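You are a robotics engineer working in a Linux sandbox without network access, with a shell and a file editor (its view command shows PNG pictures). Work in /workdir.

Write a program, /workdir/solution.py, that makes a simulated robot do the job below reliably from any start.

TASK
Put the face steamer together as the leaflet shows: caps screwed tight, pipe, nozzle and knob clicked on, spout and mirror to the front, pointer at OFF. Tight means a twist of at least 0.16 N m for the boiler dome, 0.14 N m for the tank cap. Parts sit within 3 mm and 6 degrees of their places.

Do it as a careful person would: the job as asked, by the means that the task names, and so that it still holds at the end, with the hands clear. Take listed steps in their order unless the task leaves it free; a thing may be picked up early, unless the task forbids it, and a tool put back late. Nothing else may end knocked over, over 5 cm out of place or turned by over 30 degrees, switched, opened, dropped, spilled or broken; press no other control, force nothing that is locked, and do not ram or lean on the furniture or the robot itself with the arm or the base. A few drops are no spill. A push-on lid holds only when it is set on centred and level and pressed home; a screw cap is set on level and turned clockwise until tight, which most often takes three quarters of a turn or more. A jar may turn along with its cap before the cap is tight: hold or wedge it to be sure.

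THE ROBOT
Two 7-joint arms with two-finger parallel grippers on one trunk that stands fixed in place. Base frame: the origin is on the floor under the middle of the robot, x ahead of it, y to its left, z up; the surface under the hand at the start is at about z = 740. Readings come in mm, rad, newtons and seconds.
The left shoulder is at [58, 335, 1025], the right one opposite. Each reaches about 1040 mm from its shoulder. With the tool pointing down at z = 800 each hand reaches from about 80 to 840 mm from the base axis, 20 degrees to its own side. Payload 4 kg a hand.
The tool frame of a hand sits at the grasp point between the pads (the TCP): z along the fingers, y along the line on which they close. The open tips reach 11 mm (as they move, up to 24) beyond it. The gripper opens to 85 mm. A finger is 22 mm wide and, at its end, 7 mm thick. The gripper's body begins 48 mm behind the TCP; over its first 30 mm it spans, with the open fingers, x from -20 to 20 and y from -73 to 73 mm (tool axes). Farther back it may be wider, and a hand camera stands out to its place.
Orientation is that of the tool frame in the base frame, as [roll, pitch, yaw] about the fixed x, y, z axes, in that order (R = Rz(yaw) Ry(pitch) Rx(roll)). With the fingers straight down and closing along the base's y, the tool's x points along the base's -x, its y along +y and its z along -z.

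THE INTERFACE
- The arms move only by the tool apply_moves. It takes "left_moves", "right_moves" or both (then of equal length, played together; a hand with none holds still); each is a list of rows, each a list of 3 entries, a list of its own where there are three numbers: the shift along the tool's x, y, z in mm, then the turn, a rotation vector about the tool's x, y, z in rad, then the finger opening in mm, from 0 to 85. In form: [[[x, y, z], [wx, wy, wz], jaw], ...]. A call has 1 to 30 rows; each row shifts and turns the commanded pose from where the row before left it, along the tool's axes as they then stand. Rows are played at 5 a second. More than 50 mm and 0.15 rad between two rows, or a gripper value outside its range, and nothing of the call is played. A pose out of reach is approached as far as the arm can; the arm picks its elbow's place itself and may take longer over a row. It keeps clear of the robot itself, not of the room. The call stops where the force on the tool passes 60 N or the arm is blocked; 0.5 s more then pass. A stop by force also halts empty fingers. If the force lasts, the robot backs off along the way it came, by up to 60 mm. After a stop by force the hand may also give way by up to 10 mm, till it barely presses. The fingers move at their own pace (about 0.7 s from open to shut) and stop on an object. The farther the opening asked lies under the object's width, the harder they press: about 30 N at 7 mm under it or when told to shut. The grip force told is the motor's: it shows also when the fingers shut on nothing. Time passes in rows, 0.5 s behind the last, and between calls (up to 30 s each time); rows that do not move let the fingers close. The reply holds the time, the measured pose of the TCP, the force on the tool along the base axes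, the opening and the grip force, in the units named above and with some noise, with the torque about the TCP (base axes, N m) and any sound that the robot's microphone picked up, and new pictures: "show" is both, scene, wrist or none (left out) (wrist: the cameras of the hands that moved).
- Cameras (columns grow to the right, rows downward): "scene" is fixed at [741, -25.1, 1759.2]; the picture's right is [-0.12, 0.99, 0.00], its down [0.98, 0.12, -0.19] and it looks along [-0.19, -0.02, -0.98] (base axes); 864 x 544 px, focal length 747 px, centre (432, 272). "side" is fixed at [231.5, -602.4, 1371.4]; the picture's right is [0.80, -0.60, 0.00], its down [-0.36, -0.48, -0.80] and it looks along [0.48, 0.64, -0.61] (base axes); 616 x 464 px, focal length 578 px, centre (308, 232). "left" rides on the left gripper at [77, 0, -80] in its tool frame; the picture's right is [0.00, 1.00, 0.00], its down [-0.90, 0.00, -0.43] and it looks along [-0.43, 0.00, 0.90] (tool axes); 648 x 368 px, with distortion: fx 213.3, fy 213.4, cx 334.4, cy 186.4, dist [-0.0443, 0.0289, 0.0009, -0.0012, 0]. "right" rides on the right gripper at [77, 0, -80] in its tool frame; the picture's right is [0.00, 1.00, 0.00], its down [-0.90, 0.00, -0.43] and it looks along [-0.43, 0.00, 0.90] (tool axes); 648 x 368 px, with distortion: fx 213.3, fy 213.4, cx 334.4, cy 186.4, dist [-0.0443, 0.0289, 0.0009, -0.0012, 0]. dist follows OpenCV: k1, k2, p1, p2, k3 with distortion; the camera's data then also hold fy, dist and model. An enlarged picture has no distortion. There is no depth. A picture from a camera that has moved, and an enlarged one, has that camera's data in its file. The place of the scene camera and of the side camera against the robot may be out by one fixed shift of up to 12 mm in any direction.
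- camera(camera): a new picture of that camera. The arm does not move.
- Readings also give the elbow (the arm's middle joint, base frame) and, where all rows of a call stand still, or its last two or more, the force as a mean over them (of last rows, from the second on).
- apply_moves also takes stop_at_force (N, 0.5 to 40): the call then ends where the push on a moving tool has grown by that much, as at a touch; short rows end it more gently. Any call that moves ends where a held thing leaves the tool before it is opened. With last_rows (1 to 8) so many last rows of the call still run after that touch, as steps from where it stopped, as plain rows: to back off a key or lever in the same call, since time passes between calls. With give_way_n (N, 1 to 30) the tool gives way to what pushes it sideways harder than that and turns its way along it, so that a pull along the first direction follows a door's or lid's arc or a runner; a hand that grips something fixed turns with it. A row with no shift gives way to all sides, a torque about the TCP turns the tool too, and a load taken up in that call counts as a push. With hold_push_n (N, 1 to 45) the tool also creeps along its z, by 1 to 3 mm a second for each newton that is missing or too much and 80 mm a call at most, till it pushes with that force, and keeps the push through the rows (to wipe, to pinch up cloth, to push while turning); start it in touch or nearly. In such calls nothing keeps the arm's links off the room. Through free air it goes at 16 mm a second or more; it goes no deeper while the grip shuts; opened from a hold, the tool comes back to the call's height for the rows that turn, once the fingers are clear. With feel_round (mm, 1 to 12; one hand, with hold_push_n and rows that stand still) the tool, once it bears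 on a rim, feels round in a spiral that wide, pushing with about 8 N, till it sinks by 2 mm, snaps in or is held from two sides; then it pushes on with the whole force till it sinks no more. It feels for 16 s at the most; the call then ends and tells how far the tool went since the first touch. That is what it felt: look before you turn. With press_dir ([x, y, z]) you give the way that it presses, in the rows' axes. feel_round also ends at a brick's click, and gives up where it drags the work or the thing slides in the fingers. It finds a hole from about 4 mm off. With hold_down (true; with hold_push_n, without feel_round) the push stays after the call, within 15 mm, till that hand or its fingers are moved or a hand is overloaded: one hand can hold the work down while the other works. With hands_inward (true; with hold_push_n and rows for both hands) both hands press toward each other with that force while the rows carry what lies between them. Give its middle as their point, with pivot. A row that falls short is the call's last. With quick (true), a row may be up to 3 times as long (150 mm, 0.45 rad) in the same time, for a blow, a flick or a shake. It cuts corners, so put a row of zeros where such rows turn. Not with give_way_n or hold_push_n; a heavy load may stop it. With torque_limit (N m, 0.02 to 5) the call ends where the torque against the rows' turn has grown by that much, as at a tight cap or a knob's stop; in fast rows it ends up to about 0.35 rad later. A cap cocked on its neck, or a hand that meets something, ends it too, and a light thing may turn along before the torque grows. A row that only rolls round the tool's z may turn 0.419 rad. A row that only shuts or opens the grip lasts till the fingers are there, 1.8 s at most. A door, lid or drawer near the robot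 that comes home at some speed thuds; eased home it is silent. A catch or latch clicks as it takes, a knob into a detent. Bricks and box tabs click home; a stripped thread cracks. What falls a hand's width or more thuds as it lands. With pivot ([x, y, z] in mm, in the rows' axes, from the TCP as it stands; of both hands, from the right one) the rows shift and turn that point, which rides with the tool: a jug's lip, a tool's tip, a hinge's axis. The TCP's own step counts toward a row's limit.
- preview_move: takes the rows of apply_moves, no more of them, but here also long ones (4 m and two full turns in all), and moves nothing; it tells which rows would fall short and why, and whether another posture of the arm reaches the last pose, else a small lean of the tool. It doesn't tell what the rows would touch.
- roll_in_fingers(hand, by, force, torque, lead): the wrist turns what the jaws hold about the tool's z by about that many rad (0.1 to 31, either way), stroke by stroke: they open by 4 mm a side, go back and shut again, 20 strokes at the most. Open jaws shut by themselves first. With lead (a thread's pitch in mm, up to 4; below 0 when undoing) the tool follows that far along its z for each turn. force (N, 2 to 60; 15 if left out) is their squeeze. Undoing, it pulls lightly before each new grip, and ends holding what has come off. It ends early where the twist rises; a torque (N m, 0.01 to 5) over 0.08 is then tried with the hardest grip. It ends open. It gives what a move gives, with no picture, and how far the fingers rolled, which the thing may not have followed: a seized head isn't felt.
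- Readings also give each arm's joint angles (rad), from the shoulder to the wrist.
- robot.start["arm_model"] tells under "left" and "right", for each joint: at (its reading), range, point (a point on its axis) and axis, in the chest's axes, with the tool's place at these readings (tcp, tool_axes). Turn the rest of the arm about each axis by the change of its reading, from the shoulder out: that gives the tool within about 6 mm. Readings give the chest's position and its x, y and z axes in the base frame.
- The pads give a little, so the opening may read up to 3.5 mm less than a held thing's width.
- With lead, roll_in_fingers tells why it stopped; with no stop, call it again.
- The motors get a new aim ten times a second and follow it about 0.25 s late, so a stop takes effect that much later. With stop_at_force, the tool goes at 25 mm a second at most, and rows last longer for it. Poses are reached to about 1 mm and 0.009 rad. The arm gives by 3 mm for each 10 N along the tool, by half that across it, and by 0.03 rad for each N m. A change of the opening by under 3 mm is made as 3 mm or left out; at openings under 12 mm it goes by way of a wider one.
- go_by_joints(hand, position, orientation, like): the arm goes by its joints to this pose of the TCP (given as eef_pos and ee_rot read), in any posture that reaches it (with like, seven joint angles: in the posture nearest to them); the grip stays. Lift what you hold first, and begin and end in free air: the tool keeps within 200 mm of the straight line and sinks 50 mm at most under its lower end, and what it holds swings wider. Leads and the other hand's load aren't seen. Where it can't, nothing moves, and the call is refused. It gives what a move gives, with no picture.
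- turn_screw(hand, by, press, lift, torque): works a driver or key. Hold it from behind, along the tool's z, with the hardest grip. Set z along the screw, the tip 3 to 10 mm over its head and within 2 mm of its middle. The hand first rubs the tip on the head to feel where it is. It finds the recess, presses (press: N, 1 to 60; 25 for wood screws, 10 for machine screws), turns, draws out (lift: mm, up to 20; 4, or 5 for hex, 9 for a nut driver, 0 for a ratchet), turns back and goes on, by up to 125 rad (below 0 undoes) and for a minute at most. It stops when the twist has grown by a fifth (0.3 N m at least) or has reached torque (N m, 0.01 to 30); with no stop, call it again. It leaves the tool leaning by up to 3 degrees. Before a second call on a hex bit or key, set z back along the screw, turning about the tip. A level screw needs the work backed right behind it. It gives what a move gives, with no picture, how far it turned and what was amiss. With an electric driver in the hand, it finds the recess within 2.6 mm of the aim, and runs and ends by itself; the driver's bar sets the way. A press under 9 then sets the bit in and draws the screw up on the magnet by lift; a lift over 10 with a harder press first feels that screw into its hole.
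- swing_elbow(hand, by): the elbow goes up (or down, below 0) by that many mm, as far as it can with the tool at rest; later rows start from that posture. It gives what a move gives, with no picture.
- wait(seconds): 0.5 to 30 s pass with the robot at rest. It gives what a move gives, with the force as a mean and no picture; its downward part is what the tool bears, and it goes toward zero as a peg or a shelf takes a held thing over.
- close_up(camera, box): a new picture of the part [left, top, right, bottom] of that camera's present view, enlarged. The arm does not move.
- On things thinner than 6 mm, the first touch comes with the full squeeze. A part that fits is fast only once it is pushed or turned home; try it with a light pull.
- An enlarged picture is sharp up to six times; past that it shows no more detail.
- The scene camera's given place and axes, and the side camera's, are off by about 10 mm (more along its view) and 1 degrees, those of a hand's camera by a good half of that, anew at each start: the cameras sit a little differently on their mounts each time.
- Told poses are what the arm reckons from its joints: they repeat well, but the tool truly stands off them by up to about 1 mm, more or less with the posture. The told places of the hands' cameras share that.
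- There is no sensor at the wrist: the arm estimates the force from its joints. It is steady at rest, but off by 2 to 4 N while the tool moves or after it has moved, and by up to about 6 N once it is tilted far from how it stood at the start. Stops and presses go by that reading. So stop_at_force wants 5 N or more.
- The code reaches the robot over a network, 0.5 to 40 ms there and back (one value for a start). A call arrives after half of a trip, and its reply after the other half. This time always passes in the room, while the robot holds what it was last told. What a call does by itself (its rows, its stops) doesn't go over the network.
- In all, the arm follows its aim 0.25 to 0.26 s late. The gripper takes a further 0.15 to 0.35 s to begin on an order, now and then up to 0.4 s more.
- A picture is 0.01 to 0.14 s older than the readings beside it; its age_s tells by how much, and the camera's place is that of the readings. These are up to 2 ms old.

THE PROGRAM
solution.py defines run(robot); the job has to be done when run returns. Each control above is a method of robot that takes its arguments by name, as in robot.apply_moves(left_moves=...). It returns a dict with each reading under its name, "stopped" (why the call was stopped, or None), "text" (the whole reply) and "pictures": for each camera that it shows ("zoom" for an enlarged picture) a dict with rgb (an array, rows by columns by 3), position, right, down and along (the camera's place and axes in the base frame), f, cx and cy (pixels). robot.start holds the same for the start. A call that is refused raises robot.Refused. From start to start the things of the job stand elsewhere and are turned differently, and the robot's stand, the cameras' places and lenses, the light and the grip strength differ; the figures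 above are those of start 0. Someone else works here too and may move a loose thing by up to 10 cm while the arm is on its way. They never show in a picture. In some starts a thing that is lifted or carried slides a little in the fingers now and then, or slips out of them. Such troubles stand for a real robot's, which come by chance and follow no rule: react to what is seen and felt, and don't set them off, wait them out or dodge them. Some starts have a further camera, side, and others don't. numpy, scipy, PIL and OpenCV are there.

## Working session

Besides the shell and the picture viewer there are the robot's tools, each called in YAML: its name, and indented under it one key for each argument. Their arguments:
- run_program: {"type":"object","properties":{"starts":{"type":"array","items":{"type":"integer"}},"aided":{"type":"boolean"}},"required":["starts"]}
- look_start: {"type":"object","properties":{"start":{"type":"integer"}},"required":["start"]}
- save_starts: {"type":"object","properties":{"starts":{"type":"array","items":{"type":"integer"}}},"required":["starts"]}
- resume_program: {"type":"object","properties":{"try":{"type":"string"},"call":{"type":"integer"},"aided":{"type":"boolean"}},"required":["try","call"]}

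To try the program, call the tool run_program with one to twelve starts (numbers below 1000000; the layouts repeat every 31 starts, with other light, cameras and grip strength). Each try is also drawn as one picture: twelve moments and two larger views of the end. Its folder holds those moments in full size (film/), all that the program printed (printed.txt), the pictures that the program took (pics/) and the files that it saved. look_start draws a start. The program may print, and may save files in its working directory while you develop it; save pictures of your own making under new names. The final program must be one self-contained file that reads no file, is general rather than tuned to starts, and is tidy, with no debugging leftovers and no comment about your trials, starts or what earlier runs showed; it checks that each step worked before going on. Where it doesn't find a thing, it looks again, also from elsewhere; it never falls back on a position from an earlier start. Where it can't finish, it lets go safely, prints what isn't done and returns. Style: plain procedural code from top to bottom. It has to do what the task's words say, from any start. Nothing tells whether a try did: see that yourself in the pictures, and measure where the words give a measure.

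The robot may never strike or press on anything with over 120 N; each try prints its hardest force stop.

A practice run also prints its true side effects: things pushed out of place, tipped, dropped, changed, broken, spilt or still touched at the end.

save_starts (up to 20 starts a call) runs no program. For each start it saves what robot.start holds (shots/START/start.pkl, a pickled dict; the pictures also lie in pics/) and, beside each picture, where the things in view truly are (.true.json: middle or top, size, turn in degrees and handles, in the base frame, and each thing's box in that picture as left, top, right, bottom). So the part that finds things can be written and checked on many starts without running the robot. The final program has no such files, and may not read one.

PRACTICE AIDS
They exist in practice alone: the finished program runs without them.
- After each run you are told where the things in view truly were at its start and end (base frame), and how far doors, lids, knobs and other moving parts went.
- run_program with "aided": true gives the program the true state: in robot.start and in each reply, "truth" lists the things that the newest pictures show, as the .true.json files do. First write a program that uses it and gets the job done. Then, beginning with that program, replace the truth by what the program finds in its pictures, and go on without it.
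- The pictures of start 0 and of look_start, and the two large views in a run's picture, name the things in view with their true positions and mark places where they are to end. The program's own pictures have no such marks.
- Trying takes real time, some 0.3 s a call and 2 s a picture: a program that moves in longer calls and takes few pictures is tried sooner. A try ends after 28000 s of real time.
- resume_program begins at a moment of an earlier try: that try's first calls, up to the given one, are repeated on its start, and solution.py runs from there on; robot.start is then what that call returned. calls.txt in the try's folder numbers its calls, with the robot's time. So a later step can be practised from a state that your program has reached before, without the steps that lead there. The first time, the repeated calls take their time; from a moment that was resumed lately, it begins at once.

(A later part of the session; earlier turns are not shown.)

```bash
cd /workdir && cat src/f_looking.py
```

```text
# ---------------------------------------------------------------------------------- looking

class Unfinished(Exception):
    """The job cannot be carried on."""


def around(pose, radius, height=0):
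    """The corners of an upright box round a pose."""
    return pose[:3, 3] + np.array([(x, y, z) for x in (-radius, radius) for y in (-radius, radius) for z in (0, height)])


def round_part(name, pose, margin):
    """Points that take in a part and a margin round it."""
    return place(pose, SHAPES[name]['points'][::5])[:, None] + around(np.eye(4), margin)


def upright(pose):
    return shift(*pose[:3, 3]) @ turn('z', yaw_of(pose))


def on_table(pose):
    return shift(z=TABLE - pose[2, 3]) @ upright(pose)


def nearest_arm(pose):
    return min(job.arms, key=lambda arm: gap(pose, shift(*arm.shoulder)))


def look(arm, points):
    """An enlarged picture from the hand's camera that takes in the points."""
    tool, lens = tool_pose(arm), arm.lens
    lens.pose = tool @ arm.eye @ arm.mount
    pixels = np.clip(project(lens, np.eye(4), points.reshape(-1, 3)), 0, lens.size)
    half = np.maximum(np.ptp(pixels, axis=0) / 2 + 6, 40)
    half = np.minimum(np.maximum(half, half[::-1] * [1, 0.55]), lens.size / 2)
    middle = np.clip((pixels.min(axis=0) + pixels.max(axis=0)) / 2, half, lens.size - half)
    box = np.r_[middle - half, middle + half].astype(int).tolist()
    picture = call('close_up', camera=arm.name, box=box)['pictures']['zoom']
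    view = make_view(picture, arm.mount, arm.white)
    view.blockers = [(finger_shape(grip_width(arm)), tool)]
    debug_view(arm, view, picture)  #D
    return view


def look_at_scene(white=None):
    """A picture of the whole table, with the arms out of the way."""
    for arm in job.arms:
        park(arm)
    return make_view(call('camera', camera='scene')['pictures']['scene'], white=white)


def aim_camera(arm, target, distance, swing, lean=0):
    """Aim the hand's camera down at the target from that distance, or from as near as the arm gets."""
    outward = unit(np.r_[target[:2, 3] - arm.shoulder[:2], 0])
    yaw = np.degrees(np.arctan2(outward[1], outward[0])) + arm.side * swing
    tool = turn('z', yaw) @ turn('y', -lean) @ DOWN
    tool = shift(*target[:3, 3] - place(tool @ arm.eye, np.array([[0, 0.12, 1]]) * distance)[0]) @ tool
    tool = over(tool, 85, TABLE + 170)
    while spare_reach(arm, tool) < 25 and gap(tool, shift(*arm.shoulder)) > 300:
        tool = shift(*-5 * outward) @ tool
    if not arm.held and arm.opening < 85:
        set_opening(arm, 85)
    travel(arm, shift(z=lift_needed(arm, tool)) @ tool)


# ------------------------------------------------------------------------ finding the housing

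def find_housing_and_trays():
    """A first, rough idea of where they stand. Returns the housing's pose as the scene camera has it."""
    middle = np.array([600, 0])
    for _ in range(3):
        job.scene = look_at_scene()
        score, housing = search(job.scene, HOUSING, turns(range(0, 360, 20)), middle, 500, table_top, (8, 0.8, 7), 6)[0]
        found = [housing]
        for tray_score, tray in search(job.scene, TRAY, turns(range(0, 180, 15)), middle, 600, table_top, (8, 0.8, 7), 8):
            if tray_score > 0.08 and all(gap(tray, other) > 200 for other in found):
                found.append(tray)
        debug('scene', score, len(found))  #D
        if score > 0.25 and len(found) >= 3:
            job.housing, *job.trays = [on_table(pose) for pose in found[:3]]
            return housing
        for arm in job.arms:
            move(arm, shift(-40, 40 * arm.side) @ tool_pose(arm))
    raise Unfinished('the housing and its two trays were not found')


def steamer_shape():
    """The housing together with the fitted parts that show well and sit exactly."""
    return joined(HOUSING, *[moved(SHAPES[name], seat) for name, seat in job.fitted.items()
                             if name not in ('ring', 'cucumber', 'mirror')])


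def search_housing(view, slack):
    """The housing's pose if the view shows it near where it was seen last, else None."""
    for reach, yaws in ((50, (-3, 3)), (140, range(-42, 43, 12))):
        found = search(view, steamer_shape(), turns(yaw_of(job.housing) + np.array(yaws)), job.housing[:2, 3], reach,
                       table_top, (slack, slack / 10, 7), 3)
        debug('  search housing', reach, found[0][0] if found else None)  #D
        if found and found[0][0] > 0.22:
            return found[0][1]


def solve_mount(arm, views, housings):
    """Fit the camera's mount and the housing's pose to the sightings. Tells if they agree."""
    housing = housings[-1]
    seen = [inverse(view.pose) @ pose for view, pose in zip(views, housings)]

    def residuals(x):
        errors = [step_of(inverse(housing @ nudge(x[6:])) @ view.told @ nudge(x[:6]) @ pose)
                  for view, pose in zip(views, seen)]
        found = housing @ nudge(x[6:])
        return np.r_[(errors / np.array([0.5, 0.5, 0.5, 0.15, 0.15, 0.1])).ravel(),
                     x[:6] / [6, 6, 6, 0.7, 0.7, 0.7], (found[2, 3] - TABLE) / 0.7, found[:2, 2] / 0.001]

    for _ in range(2):
        x = least_squares(residuals, np.zeros(12), loss='soft_l1', f_scale=2).x
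        arm.mount, job.housing = nudge(x[:6]), upright(housing @ nudge(x[6:]))
        for k, view in enumerate(views):
            view.pose = view.told @ arm.mount
            seen[k] = inverse(view.pose) @ fit([view], HOUSING, job.housing, [1.5, 1.5, 1.5, 0.5, 0.5, 0.5])[0]
    debug('mount', step_of(arm.mount), 'housing', step_of(job.housing), 'residual', abs(residuals(x)).max())  #D
    return abs(residuals(x)).max() < 5


def calibrate(arm):
    """Work out how the camera really sits on the hand, and its colour cast, from four views of the housing."""
    stations = [(300, 15, 0), (240, 15, 20), (230, 95, 0), (230, 165, 0), (260, 60, 12), (260, 140, 0)]
    views, housings = [], []
    for distance, swing, lean in stations * 3:
        aim_camera(arm, job.housing @ shift(z=DECK), distance, swing, lean)
        for radius in (125, 260):
            view = look(arm, around(job.housing @ shift(z=DECK), radius, 40))
            housing = search_housing(view, 7)
            if housing is not None:
                views.append(view)
                housings.append(housing)
                job.housing = on_table(housing)
                break
        if len(views) == 4:
            if solve_mount(arm, views, housings):
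                arm.white = np.median([view.white / view.white[1] for view in views], axis=0)
                return
            views, housings, arm.mount, job.housing = [], [], np.eye(4), on_table(housing)
    raise Unfinished(f'the {arm.name} camera does not find the housing')


def refit_housing(view, others):
    """Correct the housing's pose by a close view of it. Tells if it still stands there."""
    shape, deck = steamer_shape(), job.housing @ shift(z=DECK)
    pose, quality = fit([view], shape, job.housing, [0.8, 0.8, 0.5, 0.05, 0.05, 0.2], deck, others, tries=2)
    if quality < 0.4:
        pushed, pushed_quality = fit([view], shape, job.housing, [5, 5, 0.3, 0.05, 0.05, 2], deck, others, tries=8)
        debug('  housing pushed? %.2f %.2f' % (quality, pushed_quality), step_of(inverse(job.housing) @ pushed))  #D
        if pushed_quality > quality + 0.08:
            pose, quality = pushed, pushed_quality
    debug_fit(view, 'housing', shape, pose, others, quality)  #D
    debug('  housing %.2f' % quality, step_of(inverse(job.housing) @ pose))  #D
    if quality > 0.25:
        job.housing = upright(pose)
    return quality > 0.25


def find_housing(arm):
    """Look for the housing from higher up, when it is not where it stood."""
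    for swing in (15, 80, 140):
        aim_camera(arm, job.housing @ shift(z=DECK), 380, swing)
        housing = search_housing(look(arm, around(job.housing, 230, 100)), 0.5)
        if housing is not None:
            job.housing = upright(housing)
            return True
    return False


# -------------------------------------------------------------------- finding standing parts

def share_in_sight(view, shape, pose, others):
    """How much of a thing's outline is neither hidden nor out of the picture."""
    whole = outline(unobstructed(view), shape, pose, most=300)
    return outline(view, shape, pose, others, 300).weights.sum() / max(whole.weights.sum(), 1)


def refit(view, name, pose, spread=(2, 2, 0.5, 0.1, 0.1, 4)):
    """Fit a resting part near a pose. Returns its pose and how well it looks like the part."""
    shape, others, fallen = SHAPES[name], things(name), tilt_of(pose) > 6
    spread = np.array(spread) * [1, 1, 1, 1, 1, PARTS[name].symmetry > 0 or fallen]
    if name == 'mirror' or fallen:
        spread[3:5] = np.maximum(spread[3:5], 1)
    pivot = middle_of(shape, pose) if fallen else pose[:3, 3]
    pose, quality = fit([view], shape, pose, spread, shift(*pivot), others, tries=3)
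    debug_fit(view, name, shape, pose, others, quality)  #D
    return pose, quality * colour_scores(view, shape, pose, pose, others) * (1.25 if fallen else 1)


def confirm(arm, view, name, pose):
    """Refit a part, in an enlarged picture if the view leaves a doubt."""
    found, score = refit(view, name, pose)
    if score < 1.2 * PARTS[name].likeness:
        debug('  doubt', name, score)  #D
        view = look(arm, round_part(name, pose, 25))
        if name == 'knob' and tilt_of(pose) < 6:
            pose = best_yaw(view, SHAPES[name], pose)
        found, score = refit(view, name, pose)
    return found, score


def note(name, pose):
    job.loose[name] = job.last_seen[name] = pose


def check_parts(arm, view, middle, reach):
    """Correct the poses of the loose parts that should show in the view, and forget those that are gone."""
    for name, pose in list(job.loose.items()):
        if norm(pose[:2, 3] - middle) < reach and share_in_sight(view, SHAPES[name], pose, things(name)) > 0.7:
            pose, score = confirm(arm, view, name, pose)
            if score > PARTS[name].likeness:
                note(name, pose)
            else:
                debug('missing', name, score, truth_error(name, pose))  #D
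                del job.loose[name]


def has_room(name, pose):
    """Whether the part can be at pose beside the other parts."""
    def radius(name):
        return np.ptp(SHAPES[name]['points'], axis=0).min() / 2

    def apart(other, at):
        offset = middle_of(SHAPES[name], pose) - middle_of(SHAPES[other], at)
        return norm(offset[:2] if max(tilt_of(pose), tilt_of(at)) < 6 and other in job.loose else offset)

    return all(apart(other, at) > 0.8 * (radius(name) + radius(other))
               for other, at in {**job.loose, **fitted_poses()}.items() if other != name)


def spot_parts(arm, view, names, middle, reach):
    """Look for those of the parts that have not been seen yet, standing as they were laid out."""
    found = []
    for name in names:
        if name not in job.last_seen:
            part, shape = PARTS[name], SHAPES[name]
            rests = shift(z=part.stands) @ turns([0] if part.round else range(0, part.symmetry, 20))
            for score, pose in search(view, shape, rests, middle, reach, ground, (0.5, 0.05, 0 if part.round else 7)):
                if score > 0.05 and name == 'knob':
                    pose, score = refit(view, name, best_yaw(view, shape, pose), [1, 1, 0.5, 0, 0, 5])
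                if score > 0.6 * part.likeness and share_in_sight(view, shape, pose, ()) > 0.5:
                    found.append((score, name, pose))
    for _, name, pose in sorted(found, key=lambda entry: -entry[0]):
        if name not in job.loose and has_room(name, pose):
            pose, score = confirm(arm, view, name, pose)
            debug('found' if score > PARTS[name].likeness else 'not', name, _, score, pose[:3, 3], yaw_of(pose), truth_error(name, pose))  #D
            if score > PARTS[name].likeness:
                note(name, pose)


def survey(number, swing=10, lean=3):
    """Look down on a tray and note where it and the parts round it stand."""
    tray = job.trays[number]
    arm, middle = nearest_arm(tray), tray[:2, 3]
    aim_camera(arm, tray, 370, swing, lean)
    view = look(arm, around(tray, 185, 40))
    found = search(view, TRAY, turns(yaw_of(tray) + np.array([-3, 3])), middle, 110, table_top, (0.5, 0.05, 7), 2)
    if found and found[0][0] > 0.1:
        job.trays[number] = found[0][1]
    spot_parts(arm, view, PARTS, middle, 175)
    if 'mirror' not in job.last_seen:
        spot_parts(arm, look(arm, around(tray, 185, 160)), ['mirror'], middle, 175)


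# ------------------------------------------------------------------------- finding lost parts

def attitudes(name, tilts, headings=18):
    """Poses in which the part, at these tilts, just touches level ground with its middle over the origin."""
    part, shape, rests = PARTS[name], SHAPES[name], []
    for tilt in tilts:
        count = max(1, round(headings * np.sin(np.radians(tilt))))
        rolls = [0] if part.round else range(0, part.symmetry, 20 if count == 1 else 45 if tilt < 50 else 90)
        for heading, roll in product(np.arange(count) * 360 / count, rolls):
            pose = turn('z', heading) @ turn('x', tilt) @ turn('z', roll) @ shift(*-middle_of(shape))
            rests.append(shift(z=-place(pose, shape['points'])[:, 2].min()) @ pose)
    return rests


def pin_down(views, name, middle, reach):
    """The pose, in any attitude round middle, in which the part looks most like the views, and its score."""
    part, shape, others = PARTS[name], SHAPES[name], things(name)

    def settle(pose):
        if name == 'knob':
            pose = best_yaw(views[0], shape, pose, others)
        for spread in ([2.5, 2.5, 4, 4, 4, 4], [1, 1, 1.5, 2, 2, 2]):
            pose, _ = fit(views, shape, pose, spread, shift(*middle_of(shape, pose)), others, tries=3)
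        scores, weights = [], []
        for view in views:
            near, quality = fit([view], shape, pose, [0.6] * 6, shift(*middle_of(shape, pose)), others, tries=0)
            scores.append(quality * colour_scores(view, shape, near, near, others))
            weights.append(outline(view, shape, near, others, 300).weights.sum() + 1)
        return np.average(scores, weights=weights) * has_room(name, pose) * (0.7 if tilt_of(pose) > 120 else 1), pose

    def flipped(pose, axis):
        return pose @ shift(*middle_of(shape)) @ turn(axis, 180) @ shift(*-middle_of(shape))

    rests = attitudes(name, (0, 20, 40, 60, 75, 90, 180))
    guesses = [entry for view in views for entry in search(view, shape, rests, middle, reach, ground, (4, 6, 6), 4)]
    found = [settle(pose) for score, pose in guesses if score > 0.03]
    if found:
        best = max(found, key=lambda entry: entry[0])[1]
        found += [settle(flipped(best, axis)) for axis in ('x' if part.round else 'xyz')]
    debug('  pin down', name, ' '.join('%.2f/%.0f' % (s, tilt_of(p)) for s, p in found))  #D
    score, pose = max(found, key=lambda entry: entry[0], default=(0, np.eye(4)))
    return flipped(pose, 'x') if part.reversible and tilt_of(pose) > 90 else pose, score


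def inspect(name, spot):
    """Look closely at a spot from three sides, and note the part's pose if it is there. Tells if it is."""
    spot = shift(*spot[:2], ground(spot[None])[0])
    arm, length, views = nearest_arm(spot), length_of(SHAPES[name]), []
    reach = max(30, 0.45 * length)
    for swing in (10, 90, 170):
        aim_camera(arm, shift(z=20) @ spot, 210, swing)
        views.append(look(arm, around(spot, reach + max(25, 0.4 * length), min(length, 90))))
        views[-1].log['about'] = name, spot  #D
    pose, score = pin_down(views, name, spot[:2, 3], reach)
    debug('inspect', name, spot[:3, 3], 'score', score, pose[:3, 3], truth_error(name, pose))  #D
    for view in views: debug_fit(view, name, SHAPES[name], pose, things(name), score)  #D
    if score > 0.7 * PARTS[name].likeness:
        note(name, pose)
    return name in job.loose


def changed_spots(name):
    """Spots of the table that have taken on the part's colours since the start, likeliest first."""
    before, now, shape = job.scene, look_at_scene(job.scene.white), SHAPES[name]

    def match(colour):
        return np.exp(-0.5 * (((now.hues - COLOURS[colour][:3]) / COLOURS[colour][3:]) ** 2).sum(axis=-1))

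    change = np.clip(norm((now.hues - before.hues) * [1, 1, 0.5], axis=2) / 0.2 - 0.7, 0.05, 1)
    colour = np.max([match(colour) for colour in set(shape['spot_colours']) - {'shiny', 'lettering'}], axis=0)
    heat = (change * colour / (colour + 2 * match('blue') + 0.1)).astype(np.float32)
    for other, pose in {**job.loose, **fitted_poses()}.items():
        hull = cv2.convexHull(np.round(project(before, pose, SHAPES[other]['points'])).astype(np.int32))
        cv2.fillConvexPoly(heat, hull, 0)
        cv2.polylines(heat, [hull], True, 0, 5)
    spots = np.mgrid[200:900:4, -700:700:4].reshape(2, -1).T
    spots = np.c_[spots, ground(spots) + 20]
    pixels = project(before, np.eye(4), spots).reshape(175, -1, 2)
    scores, found = sample(cv2.GaussianBlur(heat, (0, 0), 7), pixels).ravel(), []
    while len(found) < 4 and scores.max() > 0.04:
        debug('  spot', spots[scores.argmax()], scores.max())  #D
        found.append(spots[scores.argmax()])
        scores[norm(spots - found[-1], axis=1) < 45] = 0
    debug_heat(name, heat)  #D
    return found


def hunt(name):
    """Find a part that has been moved or has fallen. Tells if it was found."""
    spots = changed_spots(name)
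    if name in job.last_seen:
        spots.insert(1, middle_of(SHAPES[name], job.last_seen[name]))
    if name in job.lost_at:
        spots.insert(3, job.lost_at.pop(name))
    return any(inspect(name, spot) for spot in spots)


def find_parts(wanted):
    """Make sure of the wanted part's place, and look for any other that has gone from its own."""
    for (swing, lean), number in product(((70, 0), (30, 20)), range(len(job.trays))):
        if wanted not in job.last_seen:
            survey(number, swing, lean)
    for name in PARTS:
        if name not in job.loose and name not in job.fitted and (name == wanted or name in job.last_seen):
            if not hunt(name) and not (name == wanted and hunt(name)):
                job.last_seen.pop(name, None)
    if wanted not in job.loose:
        raise Unfinished(f'the {wanted} was not found')
```

```bash
cd /workdir && head -300 src/g_job.py
```

```text
# --------------------------------------------------------------------------------- planning

def height_of(name, pose):
    """The z of the part's highest point."""
    return place(pose, SHAPES[name]['points'])[:, 2].max()


def top_grips(arm, name):
    """The grips from above with which a part is seated.

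    A grip's frame lies between the pads, in the part's frame, with y along the line of closing;
    its grasp is the tool's pose there. The part looks the same to it after each of the turns.
    """
    part, grips = PARTS[name], []
    for spin, slant, lean in product(part.spins, part.slants, part.leans):
        frame = shift(z=np.mean(part.zone)) @ turn('y', slant) @ turn('z', spin) @ shift(y=arm.side * part.offset)
        beyond = (np.ptp(part.zone) / 2 - 8 * abs(np.sin(np.radians(lean)))) / np.cos(np.radians(lean))
        grasp = frame @ turn('y', -lean) @ DOWN @ shift(z=beyond - tip_reach(part.width))
        grips.append((frame, grasp, lean, (abs(lean) + abs(slant)) / 10))
    frames, grasps, leans, costs = map(np.array, zip(*grips))
    return [Record(arm=arm, width=part.width, frames=frames, grasps=grasps, leans=leans, costs=costs, seats=True,
                   turns=turns(range(0, 360, part.symmetry or 10)))]


def side_grips(arm, name):
    """Further grips for a part that has fallen: across it or from end to end, at any lean."""
    part, points, length = PARTS[name], SHAPES[name]['points'], length_of(SHAPES[name])
    spins, kinds = turns([0] if part.round else range(0, part.symmetry, 90)), []
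    if part.offset:
        # A soft ring is taken by a stretch of its wall.
        points = points[arm.side * points[:, 1] > part.offset - 3]
    clasps = [(shift(z=length / 2) @ turn('x', side), 2) for side in (90, -90)]
    clasps += [(shift(z=0.45 * length) @ spin, 1) for spin in spins]
    clasps += [(shift(z=np.mean(part.zone)) @ turn('y', slant) @ spin, 0) for spin in spins for slant in part.slants]
    for frame, cost in clasps:
        _, across, along = place(inverse(frame), points).T
        across = across if cost == 2 else across[abs(along) < 5]
        width, frame = np.ptp(across), frame @ shift(y=across.min() + np.ptp(across) / 2)
        leans, asides, beyonds = np.array([*product(range(-175, 180, 10), (0, -7, 7), (12, 6, 2))]).T
        steps = np.c_[asides, 0 * asides, beyonds - tip_reach(np.clip(width, 0, 85)), np.zeros((len(leans), 3))]
        grasps = frame @ nudge(np.outer(-leans, np.eye(6)[4])) @ DOWN @ nudge(steps)
        x, y, z = np.moveaxis(place(inverse(grasps), points[::3]), -1, 0)
        in_the_way = ((abs(x) < 12) & (abs(y) > width / 2 + 2) & (z < tip_reach(np.clip(width, 0, 85)))) | (z < -42)
        free = ~(in_the_way & (abs(x) < 60)).any(axis=1)
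        if 5 < width < 73 and free.any():
            kinds.append(Record(arm=arm, width=width, frames=np.array([frame] * free.sum()), grasps=grasps[free],
                                leans=leans[free], costs=(2 + cost + abs(asides) / 7 + 4 / beyonds)[free],
                                seats=name == 'mirror' and cost == 0,
                                turns=turns(range(0, 360, 10 if part.round else part.symmetry))))
    return kinds


def tool_costs(arm, tools, rise, opening, maps):
    """How awkward tool poses are that are come down to from rise above; inf if impossible."""
    costs = np.full(tools.shape[:-2], np.inf)
    able = (tools[..., 2, 2] < -0.38) & (abs(tools[..., 2, 1]) < 0.6)
    tools, raised = tools[able], (tools + np.multiply.outer(rise, shift(z=1) - np.eye(4)))[able]
    spare, wound = np.minimum(spare_reach(arm, tools), spare_reach(arm, raised)), winding(arm, tools)
    bends, wrists = (wrist_bend(arm, tools), wrist_bend(arm, raised)), to_wrist(arm, tools)
    cost = (np.interp(spare, [5, 20, 50], [5, 1, 0], left=np.inf)
            + np.interp(wound, [-5, 15, 40, 70, 145, 245], [6, 0.5, 0, 0.2, 2, 5], left=np.inf, right=np.inf)
            + np.interp(np.minimum(*bends), [15, 35], [5, 0], left=np.inf)
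            + np.interp(np.maximum(*bends), [95, 112], [0, 5], right=np.inf)
            + np.interp(norm(wrists, axis=-1), [300, 380], [5, 0], left=np.inf)
            + np.interp(wrists[:, 0], [130, 220], [5, 0], left=np.inf)
            + np.interp(tools[:, 2, 2], [-0.8, -0.38], [0, 2]) + 4 * tools[:, 2, 1] ** 2)
    for failed in arm.failed:
        cost += 5 * np.exp(-(((tools - failed) * [2.7, 2.7, 2.7, 0.01]) ** 2).sum(axis=(-1, -2)))
    hand = hand_points(opening)
    points = place(tools[cost < np.inf], hand)
    unseen = ((points[..., 0] > job.far_edge + 10) & (points[..., 2] < TABLE + 170)).any(axis=-1)
    near = [(dips(heights, points) + margin * (hand[:, 2] < -40)).max(axis=-1) > 0 for margin, heights in maps.items()]
    cost[cost < np.inf] += np.where(unseen | near[0], np.inf, 6 * near[1] + 1.5 * near[2])
    costs[able] = cost
    return costs


def stage_poses(name):
    """Poses, most on the free table in front of the housing, in which the part can be taken anew."""
    spots = [job.housing @ shift(x, -220) for x in (0, -90, 90)]
    spot = max(spots, key=lambda s: min([130] + [gap(s, p) for other, p in job.loose.items() if other != name]))
    spot = shift(*spot[:2, 3], TABLE)
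    lying = [spot @ rest for rest in attitudes(name, [90], 12)]
    if name == 'mirror':
        return [job.housing @ PARTS[name].seat @ turn('z', 180)] + lying
    return [spot @ rest for rest in attitudes(name, [0])] + lying


def cheapest_plan(name, kinds, stages, maps):
    """The first move on the easiest way from where the part is, by any of the stages, to its seat."""
    part, source, seat = PARTS[name], job.loose[name], job.housing @ PARTS[name].seat
    poses = np.array([source, shift(z=part.rests) @ seat] + stages)
    seated = np.array([False] + [gap(pose, seat) < 1 for pose in poses[1:]])
    rises = np.where(seated, part.entry + 25 - part.rests, np.maximum(TABLE + 85 - poses[:, 2, 3], 40))
    tables = []
    for kind in kinds:
        tools = poses[:, None, None] @ kind.turns[:, None] @ kind.grasps
        table = tool_costs(kind.arm, tools, rises[:, None, None], kind.width + 8, maps) + kind.costs / 2
        if part.finish == 'screw':
            table[1] += sum(np.isinf(np.roll(table[1], k, axis=0)) / abs(k) for k in range(-6, 7) if k)
        table[seated & (not kind.seats)] = np.inf
        tables.append(table)
    costs, remaining = np.hstack([table.min(axis=1) for table in tables]), np.full(len(poses), np.inf)
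    remaining[1] = 0
    for _ in range(3):
        onward = (costs + remaining[:, None]).min(axis=0)
        remaining[2:] = (costs[2:] + onward + 6).min(axis=1)
    number = (costs[0] + onward).argmin()
    cost, goal = costs[0, number] + onward[number], (costs[:, number] + remaining).argmin()
    for kind, table in zip(kinds, tables):
        if number < len(kind.grasps):
            break
        number -= len(kind.grasps)
    before, after = kind.turns[table[[0, goal], :, number].argmin(axis=1)]
    turned = after @ inverse(before)
    return Record(cost=cost, name=name, part=part, arm=kind.arm, width=kind.width, lean=kind.leans[number],
                  frame=before @ kind.frames[number], grasp=before @ kind.grasps[number], source=source,
                  turned=inverse(seat) @ poses[goal] @ turned if goal > 1 else turned,
                  stage=None if seated[goal] else poses[goal] @ turned, backwards=goal > 1 and seated[goal])


def make_plan(name):
    """How to bring a part to its seat: directly, or by way of the table for a better grip."""
    maps = height_maps(name, (2, 5, 10))
    job.far_edge = max(place(pose, shape['points'])[:, 0].max() for shape, pose in things())
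    kinds = [kind for arm in job.arms for kind in top_grips(arm, name)]
    plan = cheapest_plan(name, kinds, [], maps)
    if plan.cost > 12:
        kinds += [kind for arm in job.arms for kind in side_grips(arm, name)]
        plan = cheapest_plan(name, kinds, stage_poses(name), maps)
    debug_plan(plan)  #D
    if plan.cost == np.inf:
        raise Unfinished(f'no hand can bring the {name} to its place')
    return plan


def way_out(tool):
    """The direction nearest to straight up in which the open fingers slide off what is between them."""
    return unit([0, 0, 1] - tool[2, 1] * tool[:3, 1])


def hover(plan, pose, clearance):
    """The tool's pose on its way to the part at pose, that far over the part's top."""
    tool = pose @ plan.grasp
    return over(tool, plan.arm.opening, height_of(plan.name, pose) + clearance, way_out(tool))


def seat_of(plan, height=0.0):
    return shift(z=height) @ job.housing @ plan.part.seat @ plan.turned


# ------------------------------------------------------------------------- taking and giving

def holding(arm):
    resisted = job.readings[arm.name + '_grip_force'] > 1.5 or grip_width(arm) > arm.opening + 0.9
    return resisted and max(arm.width - 7, 0.5 * arm.width) < grip_width(arm) < arm.width + 3


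def held_pose(arm):
    return tool_pose(arm) @ inverse(arm.grasp)


def bring_to(arm, pose, **options):
    """Move straight until the held part has that pose. Tells if the move was stopped."""
    return move(arm, pose @ arm.grasp, **options)


def let_go(plan, pose):
    """Open the fingers a little and draw them up off the part, which rests at pose."""
    arm = plan.arm
    set_opening(arm, max(plan.width + 9, 16, arm.opening))
    arm.held = None
    move(arm, over(tool_pose(arm), arm.opening, height_of(plan.name, pose) + 14, way_out(tool_pose(arm))))


def lose(plan):
    """Note that the part has left the fingers."""
    job.lost_at[plan.name], plan.arm.held = middle_of(SHAPES[plan.name], held_pose(plan.arm)), None


def grip(plan, pose):
    """Come down on the part from just above it and close the fingers. Tells if they hold it."""
    arm, tool = plan.arm, pose @ plan.grasp
    roomy = tool_costs(arm, tool[None], 0, plan.width + 12, height_maps(plan.name, (3, 4, 5)))[0] < np.inf
    arm.opening = plan.width + (12 if roomy else 8)
    move(arm, hover(plan, pose, 6), still=3)
    if move(arm, tool, pitch=5, stop_at_force=9):
        if norm((tool_pose(arm) - tool)[:3, 3]) > 3:
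            return False
        move(arm, shift(z=1.5) @ tool_pose(arm))
    set_opening(arm, plan.width - plan.part.squeeze)
    found = inverse(pose) @ tool_pose(arm)
    arm.held, arm.width, arm.grasp = plan.name, plan.width, found @ shift(y=found[:3, 1] @ (plan.grasp - found)[:3, 3])
    debug('  grip', grip_width(arm), job.readings[arm.name + '_grip_force'], step_of(inverse(tool) @ tool_pose(arm)))  #D
    return holding(arm)


def take(name):
    """Look, plan and pick the part up. Returns the plan, or None if the part is not in the hand."""
    find_parts(name)
    plan, pose, known = make_plan(name), job.loose[name], len(job.loose)
    arm = plan.arm
    tallest = max(height_of(other, at) for other, at in job.loose.items() if other in (name, 'tank', 'dome', 'filter'))
    arm.opening = 85
    high = over(pose @ plan.grasp, 85, max(tallest + 15, height_of(name, pose) + 45))
    high = shift(*-25 * unit(np.r_[high[:2, 3] - arm.shoulder[:2], 0])) @ high
    travel(arm, shift(z=lift_needed(arm, high)) @ high)
    check_parts(arm, look(arm, np.vstack([around(pose, 95, 50), *round_part(name, pose, 10)])), pose[:2, 3], 140)
    if len(job.loose) < known or norm(step_of(inverse(pose) @ job.loose[name])) > 10:
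        return None

    pose, arm.opening = job.loose[name], max(plan.width + 12, 40)
    if travel(arm, hover(plan, pose, 14)):
        pose, score = refit(look(arm, round_part(name, pose, 12)), name, pose)
        debug('  hover %.2f' % score, step_of(inverse(job.loose[name]) @ pose), truth_error(name, pose))  #D
        del job.loose[name]
        if score < 0.8 * plan.part.likeness:
            return None
        plan.source = job.last_seen[name] = pose
        if grip(plan, pose):
            move(arm, shift(*28 * way_out(tool_pose(arm))) @ tool_pose(arm), pitch=9, still=0)
            if holding(arm):
                return plan
            let_go(plan, pose)
            return None
        let_go(plan, pose)
    arm.failed.append(pose @ plan.grasp)


def measure_grip(plan, target, others=()):
    """See how the part sits in the fingers, where it may have slid.

    Returns the view, which also shows the target, or None if the part cannot be made out.
    """
    arm, play, shape = plan.arm, plan.part.play, SHAPES[plan.name]
    pose = held_pose(arm)
    frame = pose @ plan.frame
    view = look(arm, np.vstack([place(pose, shape['points']), around(target, 45)]))

    def merit(entry):
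        step = step_of(inverse(frame) @ entry[0] @ inverse(pose) @ frame)
        debug('  held %.2f' % entry[1], step)  #D
        return entry[1] - min(0.035 * norm(step[:3]) + 0.01 * norm(step[3:]), 0.12)

    fits = [fit([view], shape, pose, np.minimum(play, [0.3, 0.3, 0.15, 1, 1, 1]), frame, others, tries=0),
            fit([view], shape, pose, play, frame, others, tries=6)]
    if max(quality for _, quality in fits) < 0.45:
        fits += [fit([view], shape, shift(*-sunk * way_out(tool_pose(arm))) @ pose,
                     np.multiply(play, [2, 1, 1, 1, 1.5, 1]), frame, others, tries=8) for sunk in (9, 20)]
    pose, quality = max(fits, key=merit)
    debug_fit(view, plan.name, shape, pose, others, quality)  #D
    debug('       chose %.2f' % quality, 'w', grip_width(arm), truth_error(plan.name, pose))  #D
    if quality > 0.28:
        arm.grasp = inverse(pose) @ tool_pose(arm)
        return view


def set_down(plan, target):
    """Put the held part down at target, on the table or where it came from, and see how it has come to rest."""
    arm, name = plan.arm, plan.name
    if holding(arm):
        travel(arm, shift(z=40) @ target @ arm.grasp)
    if holding(arm):
        measure_grip(plan, target)
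        bring_to(arm, shift(z=20) @ target)
    if holding(arm):
        bring_to(arm, shift(z=-2) @ target, pitch=3, stop_at_force=6)
        debug('  set down', step_of(inverse(target) @ held_pose(arm)))  #D
        job.last_seen[name] = target
        let_go(plan, target)
        inspect(name, middle_of(SHAPES[name], target))
    else:
        lose(plan)


def line_up(plan):
    """Hold the part just over its seat, by sight. Tells if it got there."""
    arm, entry = plan.arm, plan.part.entry
    for _ in range(6):
        if not holding(arm):
            return False
        view = measure_grip(plan, seat_of(plan, entry))
        if view is None:
            move(arm, shift(z=8) @ tool_pose(arm))
        elif refit_housing(view, [(SHAPES[plan.name], held_pose(arm))]):
            off = step_of(inverse(seat_of(plan, entry + 9)) @ held_pose(arm))
            bring_to(arm, seat_of(plan, entry + 9), pitch=8)
            if norm(off[:2]) < 2 and norm(off[3:]) < 2 and abs(off[2]) < 5:
                return True
        elif not find_housing(arm) or not travel(arm, seat_of(plan, entry + 25) @ arm.grasp):
            return False
    return False


def insert(plan):
    """Lower the held part into its seat, trying round about where it catches.

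    Tells if it went in as far as it goes by itself.
```

```bash
cd /workdir && tail -n +301 src/g_job.py; cat src/z_debug.py; cat dev/x_drops.py
```

```text
    """
    arm, part = plan.arm, plan.part
    depth = {'drop': part.rests, 'screw': part.rests - 2}.get(part.finish, -1.5)

    def height():
        return held_pose(arm)[2, 3] - seat_of(plan)[2, 3]

    if not travel(arm, seat_of(plan, part.entry + 25) @ arm.grasp):
        return False
    for radius, force in ((0, 8), (0, 13), (1, 9), (2, 9)):
        if not line_up(plan):
            return False
        debug('  aim', step_of(inverse(seat_of(plan)) @ held_pose(arm)))  #D
        for angle in range(0, 360, 60) if radius else [0]:
            aside = shift(*radius * turn('z', angle)[:2, 0])
            # Two short steps down take up the play in the joints before the part touches.
            for above in (6, 3):
                bring_to(arm, aside @ seat_of(plan, part.entry + above), still=0)
            stopped = bring_to(arm, aside @ seat_of(plan, depth), pitch=4, stop_at_force=force)
            debug('  down', step_of(inverse(seat_of(plan)) @ held_pose(arm)), job.readings[arm.name + '_wrist_force'])  #D
            if stopped and holding(arm) and height() < part.rests + 10:
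                measure_grip(plan, seat_of(plan, part.entry), things())
            if not holding(arm):
                return False
            if height() < part.rests + 2.2:
                return True
            move(arm, shift(z=max(part.entry + 9 - height(), 3)) @ tool_pose(arm), pitch=6, still=0)
    return False


# -------------------------------------------------------------------------------- fastening

TIGHT, TWIST_NOISE, THREAD_PITCH = 0.16, 0.06, 3


def twist_on(arm):
    return job.readings[arm.name + '_wrist_torque'][2]


def screw_on(plan):
    """Turn the held cap clockwise, stroke by stroke. Tells if it has become tight.

    The twist that it withstands is what the wrist is relieved of when the fingers open. As that
    reading is rough, it counts only once the thread is used up, and it has to exceed the twist
    asked for by a wide margin, or several times over.
    """
    arm, part, seat = plan.arm, plan.part, seat_of(plan)
    seat[:2, 3], start = held_pose(arm)[:2, 3], held_pose(arm)[2, 3] - seat[2, 3]
    thread, wide = 360 * part.rests / THREAD_PITCH, part.width + 18

    def tool_at(angle, turned):
        return shift(z=start - THREAD_PITCH * min(turned, thread) / 360 - 1.2) @ seat @ turn('z', angle) @ arm.grasp

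    def room(direction):
        tools = np.array([tool_at(direction * angle, thread) for angle in range(7, 176, 7)])
        free = tool_costs(arm, tools, 0, wide, height_maps(plan.name, (2, 4, 6))) < np.inf
        return direction * 7 * int(np.r_[free & (winding(arm, tools) > 5), False].argmin())

    low, high = room(-1), room(1)
    angle, turned, excess, stopped = 0, 0, 0, False
    for _ in range(50):
        end = max(low, angle - 10) if stopped else low
        stroke = [tool_at(a, turned + angle - a) for a in [*range(angle - 7, end, -7), end, end, end]]
        stopped = play(arm, stroke, in_touch=True, torque_limit=1.0 if stopped else 0.3)
        reached = wrap(yaw_of(inverse(seat) @ held_pose(arm))) if stopped else end
        turned, angle, twist = turned + angle - reached, round(reached), twist_on(arm)
        debug('  stroke', (low, high), 'turned %.0f' % turned, 'z %.1f' % (held_pose(arm)[2, 3] - seat[2, 3]), job.readings[arm.name + '_wrist_torque'], job.readings[arm.name + '_wrist_force'], grip_width(arm))  #D
        set_opening(arm, wide)
        debug('     twist %.2f' % (twist - twist_on(arm)), job.readings[arm.name + '_wrist_torque'], job.readings[arm.name + '_wrist_force'], debug_screw(plan))  #D
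        if not stopped and turned > 0.95 * thread:
            excess = max(0, excess + twist - twist_on(arm) - TIGHT - TWIST_NOISE)
        if excess > 0.2:
            return True
        if turned > 2.5 * thread:
            break
        back = min(high, max(low + 10, angle) if stopped else low + 175)
        play(arm, [tool_at(a, turned) for a in [*range(angle, back, 7), back, back]])
        set_opening(arm, part.width - part.squeeze)
        angle = back
    return False


def press_home(plan, force):
    """Press down on a part that lies on its seat, with the tips of the fingers."""
    arm, (opening, height), seat = plan.arm, plan.part.press, seat_of(plan)
    edge = shift(-10 * np.sign(plan.lean), 0, -tip_reach(opening))
    tool = seat @ turn('z', yaw_of(plan.frame)) @ shift(z=height) @ turn('y', -plan.lean) @ DOWN @ edge
    above = over(tool, opening, height_of(plan.name, seat) + plan.part.rests + 4)
    if gap(tool_pose(arm), above) > 30:
        travel(arm, shift(z=20) @ above)
    arm.opening = opening
    move(arm, above, still=4)
    move(arm, shift(z=-0.65 * force) @ tool, pitch=2.5, stop_at_force=force)
    debug('  press', step_of(inverse(tool) @ tool_pose(arm)), job.readings[arm.name + '_wrist_force'])  #D
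    move(arm, shift(z=6) @ above, still=0, in_touch=True)
    set_opening(arm, 70)


def back_against_socket(plan):
    """Set the mirror's stem against the back wall of its socket, so that it leans as little as it can."""
    back = shift(*1.2 * job.housing[:3, 1])
    for goal in (seat_of(plan, 5), back @ seat_of(plan, 5), back @ seat_of(plan, 2), back @ seat_of(plan, -0.7)):
        bring_to(plan.arm, goal, pitch=3, still=0)


def straighten(plan, pose):
    """Take hold of a part that is on its seat but turned or leaning, and bring it true."""
    arm = plan.arm
    arm.opening = plan.width + 12
    if travel(arm, hover(plan, pose, 14)):
        if grip(plan, pose) and plan.name == 'mirror':
            back_against_socket(plan)
        elif holding(arm):
            bring_to(arm, pose @ turn('z', yaw_of(inverse(pose) @ seat_of(plan))), torque_limit=0.3)
        let_go(plan, pose)


def sits_right(plan, pose):
    seat, shape, slack = seat_of(plan), SHAPES[plan.name], 1.3 if plan.name == 'cucumber' else 1
    off = step_of(inverse(seat) @ pose)
    sideways = max(norm(off[:2]), norm((middle_of(shape, pose) - middle_of(shape, seat))[:2]))
    return sideways < 2.5 * slack and abs(off[2]) < 2.8 * slack and norm(off[3:5]) < 4.5 * slack and abs(off[5]) < 3.5


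def check_seat(plan):
    """Look at the part on its seat, if need be from other sides too.

    Returns its pose, or None if it is not there, and whether it sits right.
    """
    arm, name, shape = plan.arm, plan.name, SHAPES[plan.name]
    seen, needed = None, 0.7 * plan.part.likeness
    for swing in (None, 20, 100):
        if swing:
            job.loose[name] = seat_of(plan, 10)
            aim_camera(arm, seat_of(plan, plan.part.entry), 230, swing)
            del job.loose[name]
        view = look(arm, np.vstack([place(seat_of(plan), shape['points']), around(seat_of(plan, plan.part.entry), 50)]))
        if not refit_housing(view, [(shape, seat_of(plan))]) and swing:
            find_housing(arm)
        seat = seat_of(plan)
        home, home_score = refit(view, name, seat, [0.5, 0.5, 0.7, 1, 1, 3])
        raised, score = refit(view, name, shift(z=7) @ seat, [1.5, 1.5, 4, 4, 4, 4])
        debug('  check %.2f/%.2f' % (home_score, score), step_of(inverse(seat) @ home), step_of(inverse(seat) @ raised), truth_error(name, seat))  #D
        pose, score = (raised, score) if score > 1.15 * home_score else (home, home_score)
        if score > needed:
            seen, needed = pose, max(needed, 0.85 * score)
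            if sits_right(plan, pose):
                return pose, True
    return seen, False


def finish(plan):
    """Fasten the inserted part, let go of it and see that it sits right. Tells if it can be left so."""
    name, part = plan.name, plan.part
    screwed = part.finish == 'screw' and holding(plan.arm)
    tight = screwed and screw_on(plan)
    if name == 'mirror' and holding(plan.arm):
        back_against_socket(plan)
    let_go(plan, seat_of(plan, part.rests))
    job.last_seen[name] = seat_of(plan)
    for force in (25, 32, 40, 40):
        if part.finish == 'drop' or (part.finish == 'snap' and job.clicks == plan.clicks):
            press_home(plan, 8 if part.finish == 'drop' else force)
        pose, right = check_seat(plan)
        fast = tight or (screwed and right) or (part.finish == 'snap' and job.clicks > plan.clicks)
        done = right and (fast or part.finish in ('set', 'drop'))
        if done or pose is None or not (part.press or name == 'mirror'):
            break
        if fast or name == 'mirror':
            straighten(plan, pose)
    if (done or fast) and not plan.backwards:
        job.fitted[name] = part.seat @ plan.turned
        print(f'The {name} is', 'in place.' if done and tight == screwed else 'on, but may not sit right or tight.')
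    elif pose is not None:
        note(name, pose)
    return name in job.fitted


def assemble(name):
    """Fit one part, taking it anew as often as it is lost or found out of place."""
    for arm in job.arms:
        arm.failed = []
    for _ in range(20):
        plan = take(name)
        if plan is None:
            continue
        arm, plan.clicks = plan.arm, job.clicks
        if plan.stage is not None:
            set_down(plan, plan.stage)
        elif insert(plan) or (not holding(arm) and gap(held_pose(arm), seat_of(plan)) < 10):
            if finish(plan):
                return
        else:
            if holding(arm):
                arm.failed.append(seat_of(plan) @ plan.grasp)
            set_down(plan, plan.source)
    raise Unfinished(f'the {name} could not be fitted')


def prepare():
    """Find the housing, the trays and the parts, and calibrate the hands' cameras."""
    if debug_resume(): return  #D
    for arm in job.arms:
        unwind(arm)
    seen_from_above = find_housing_and_trays()
    for arm in job.arms:
        calibrate(arm)
        survey(np.argmin([gap(tray, shift(*arm.shoulder)) for tray in job.trays]))
    job.scene.pose = job.housing @ inverse(seen_from_above) @ job.scene.pose
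    find_parts('mirror')


def run(robot):
    vars(job).update(robot=robot, readings=dict(robot.start), housing=None, trays=[], loose={}, fitted={},
                     last_seen={}, lost_at={}, clicks=0)
    job.arms = [make_arm('left', 1), make_arm('right', -1)]
    try:
        prepare()
        for name in PARTS:
            if name in job.fitted: continue  #D
            debug_state(name)  #D
            assemble(name)
    except Unfinished as reason:
        print(f'Stopped: {reason}. Not fitted:', ', '.join(name for name in PARTS if name not in job.fitted))
    for arm in job.arms:
        park(arm)
    debug_end()  #D

import pickle, time, traceback
np.set_printoptions(precision=2, suppress=True, linewidth=200)
def debug_heat(name, heat): cv2.imwrite('heat_%d_%s.png' % (DBG.calls, name), (heat * 255).astype(np.uint8))
def debug_plan(plan):
    t = plan.source @ plan.grasp; e = (plan.stage if plan.stage is not None else seat_of(plan)); p = e @ plan.grasp
    debug('plan', plan.name, plan.arm.name, 'cost %.1f w %.1f' % (plan.cost, plan.width), 'lean', plan.lean, 'tilt %.0f->%.0f' % (tilt_of(plan.source), tilt_of(e)),
          'tool %.0f/%.0f->%.0f/%.0f' % (np.degrees(np.arcsin(t[2, 0])), np.degrees(np.arcsin(t[2, 1])), np.degrees(np.arcsin(p[2, 0])), np.degrees(np.arcsin(p[2, 1]))),
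          'wind %.0f->%.0f bend %.0f->%.0f' % (winding(plan.arm, t), winding(plan.arm, p), wrist_bend(plan.arm, t), wrist_bend(plan.arm, p)), 'staged' * (plan.stage is not None), 'backwards' * bool(plan.backwards))
def debug_screw(plan):
    return ''
    call('camera', camera='scene'); t = DBG.truth.get(plan.name, {})
    return 'yaw %s %s housing %s %s' % (t.get('yaw'), t.get('centre'), DBG.truth['housing']['yaw'], DBG.truth['housing']['centre'])
DBG = Record(out=open('dbg.txt', 'w'), calls=0, views=[], truth={}, states={}, t0=time.time(), cpu=time.process_time(), joints=[], scene=None)
OLD = dict(cucumber='chunk', nozzle='head', filter='cartridge', battery='pack')
def debug(*a):
    a = ['%.2f' % x if isinstance(x, (float, np.floating)) else x for x in a]
    _print('[%d %.0f]' % (DBG.calls, job.readings['time']), *a, file=DBG.out, flush=True)
_print = print
def print(*a):
    debug(*a); t = ' '.join(map(str, a))
    if 'in place' not in t: _print(t[-600:])
def debug_reply(control, reply):
    DBG.calls += 1
    if control == 'apply_moves':
        for a in job.arms: DBG.joints.append((a.name, tool_pose(a), reply[a.name + '_joint angles'], reply[a.name + '_elbow']))
    if control == 'camera' and DBG.scene is None and 'scene' in reply['pictures']: p = reply['pictures']['scene']; DBG.scene = {**p, 'rgb': cv2.imencode('.jpg', p['rgb'], [cv2.IMWRITE_JPEG_QUALITY, 95])[1]}
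    for t in reply.get('truth', []): DBG.truth[t['name'].split()[-1]] = t
    extra = [l.split('; the commanded')[0] for l in reply['text'].split('\n') if any(k in l for k in ('heard', 'stopped', 'reach', 'short'))]
    if extra: debug('   !', ' | '.join(extra)[:260])
def debug_miss(arm, miss):
    if norm(miss[:3]) > 1 or norm(miss[3:]) > .5: debug('   miss', miss, job.readings[arm.name + '_joint angles'])
def debug_view(arm, view, picture):
    view.log = dict(call=DBG.calls, pic={k: v for k, v in picture.items() if k != 'rgb'}, png=cv2.imencode('.png', picture['rgb'])[1], mount=arm.mount, white=arm.white, hand=arm.name, tool=tool_pose(arm), w=grip_width(arm), fits=[], truth=dict(DBG.truth),
                    housing=job.housing, loose=dict(job.loose), fitted=dict(job.fitted), trays=list(job.trays), held=arm.held, grasp=arm.grasp)
    DBG.views.append(view.log)
def debug_fit(view, name, shape, pose, others, quality):
    e = outline(view, shape, pose, others)
    if len(e.points) < 5: return
    f, s = match_edges(view, e, pose, 2); px = project(view, pose, e.points)
    view.log['fits'].append((name, pose, quality, px.astype(np.float32), (s > .4) & (norm(f - px, axis=1) < 1)))
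def truth_error(name, pose):
    t = DBG.truth.get(OLD.get(name, name))
    if not t: return ''
    p = SHAPES[name]['points']; c = place(pose, ((p.min(0) + p.max(0)) / 2)[None])[0]
    return 'true-est %s tilt %s/%.0f yaw %.0f' % ((t['centre'] - c).round(1), t.get('tilt'), tilt_of(pose), wrap(t['yaw'] - yaw_of(pose)) if PARTS[name].symmetry else 0)
def debug_state(name):
    debug('=====', name, 'real %.0f cpu %.0f' % (time.time() - DBG.t0, time.process_time() - DBG.cpu))
    DBG.states[name] = pickle.dumps(dict(calls=DBG.calls, job={k: v for k, v in vars(job).items() if k not in ('robot', 'readings', 'arms', 'scene')}, arms=[{k: v for k, v in vars(a).items() if k != 'lens'} for a in job.arms]))
def debug_resume():
    if RESUME is None: return False
    s, pic, pose = pickle.loads(RESUME); s = pickle.loads(s); DBG.calls = s['calls']; vars(job).update(s['job'])
    job.scene = make_view({**pic, 'rgb': cv2.imdecode(pic['rgb'], 1)}); job.scene.pose = pose
    for a, b in zip(job.arms, s['arms']): vars(a).update(b); a.aim = tool_pose(a)
    return True
def debug_end():
    debug('end', 'real %.0f cpu %.0f' % (time.time() - DBG.t0, time.process_time() - DBG.cpu))
    pickle.dump(dict(views=DBG.views, states=DBG.states, joints=DBG.joints, scene=(DBG.scene, getattr(getattr(job, 'scene', None), 'pose', None))), open('log.pkl', 'wb'))
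_run = run
def run(robot):
    if RESUME is not None and 'pictures' not in robot.start or not all(h in robot.start.get('pictures', {}) for h in ('left', 'right')):
        robot.start['pictures'] = {h: robot.camera(camera=h)['pictures'][h] for h in ('left', 'right')}
    if 'arm_model' not in robot.start: robot.start['arm_model'] = ARM_MODEL
    try: _run(robot)
    except Exception:
        print(traceback.format_exc()); debug_end()

# ---- test harness: each part is let slip once, 0.8-3 s after lift-off; a failure skips what depends on it
import random
X = Record(rng=random.Random(round(time.time() * 1000) % 100000), left={}, timer=None, res=[], only=None, rate=1.0)
_call, _assemble, _grip = call, assemble, grip
def grip(plan, pose):
    ok = _grip(plan, pose)
    X.timer = X.rng.uniform(0.8, 3) if ok and X.left.get(plan.name) else None
    return ok
def call(control, **kw):
    arm = next((a for a in job.arms if a.held), None) if control == 'apply_moves' else None
    rows = arm and kw.get(arm.name + '_moves')
    if rows and X.timer is not None:
        k = max(int(X.timer / 0.2), 0)
        if k < len(rows):
            X.timer = None; X.left[arm.held] -= 1
            rows = rows[:k + 3]
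            for r in rows[max(k - 2, 0):]: r[2] = float(min(arm.width + 8, 85))
            _call(control, **{arm.name + '_moves': rows})
            debug('   ! DROPPED', arm.held, held_pose(arm)[:3, 3])
            reply = dict(_call(control, **{arm.name + '_moves': [[[0, 0, 0], [0, 0, 0], float(arm.opening)]]}))
            reply['stopped'] = 'left the tool'
            return reply
        X.timer -= 0.2 * len(rows) + 0.5
    return _call(control, **kw)
NEEDS = dict(ring=['cup'], basket=['cup'], cucumber=['basket'], filter=['tank'], cap=['tank'], pipe=['dome'], nozzle=['pipe'])
def assemble(name):
    if X.only and name not in X.only or any(n not in job.fitted for n in NEEDS.get(name, [])): return
    X.left[name] = int(X.rng.random() < X.rate); t = job.readings['time']; dropped = X.left[name]
    try: _assemble(name); X.res.append('%s%s %.0f' % (name, '*' * dropped, job.readings['time'] - t))
    except Unfinished as e:
        X.res.append('%s FAIL' % name); debug('FAILED', e)
        for a in job.arms:
            if a.held: set_opening(a, 85); a.held = None
_debug_end = debug_end
def debug_end():
    _print(', '.join(X.res)); _debug_end()
```

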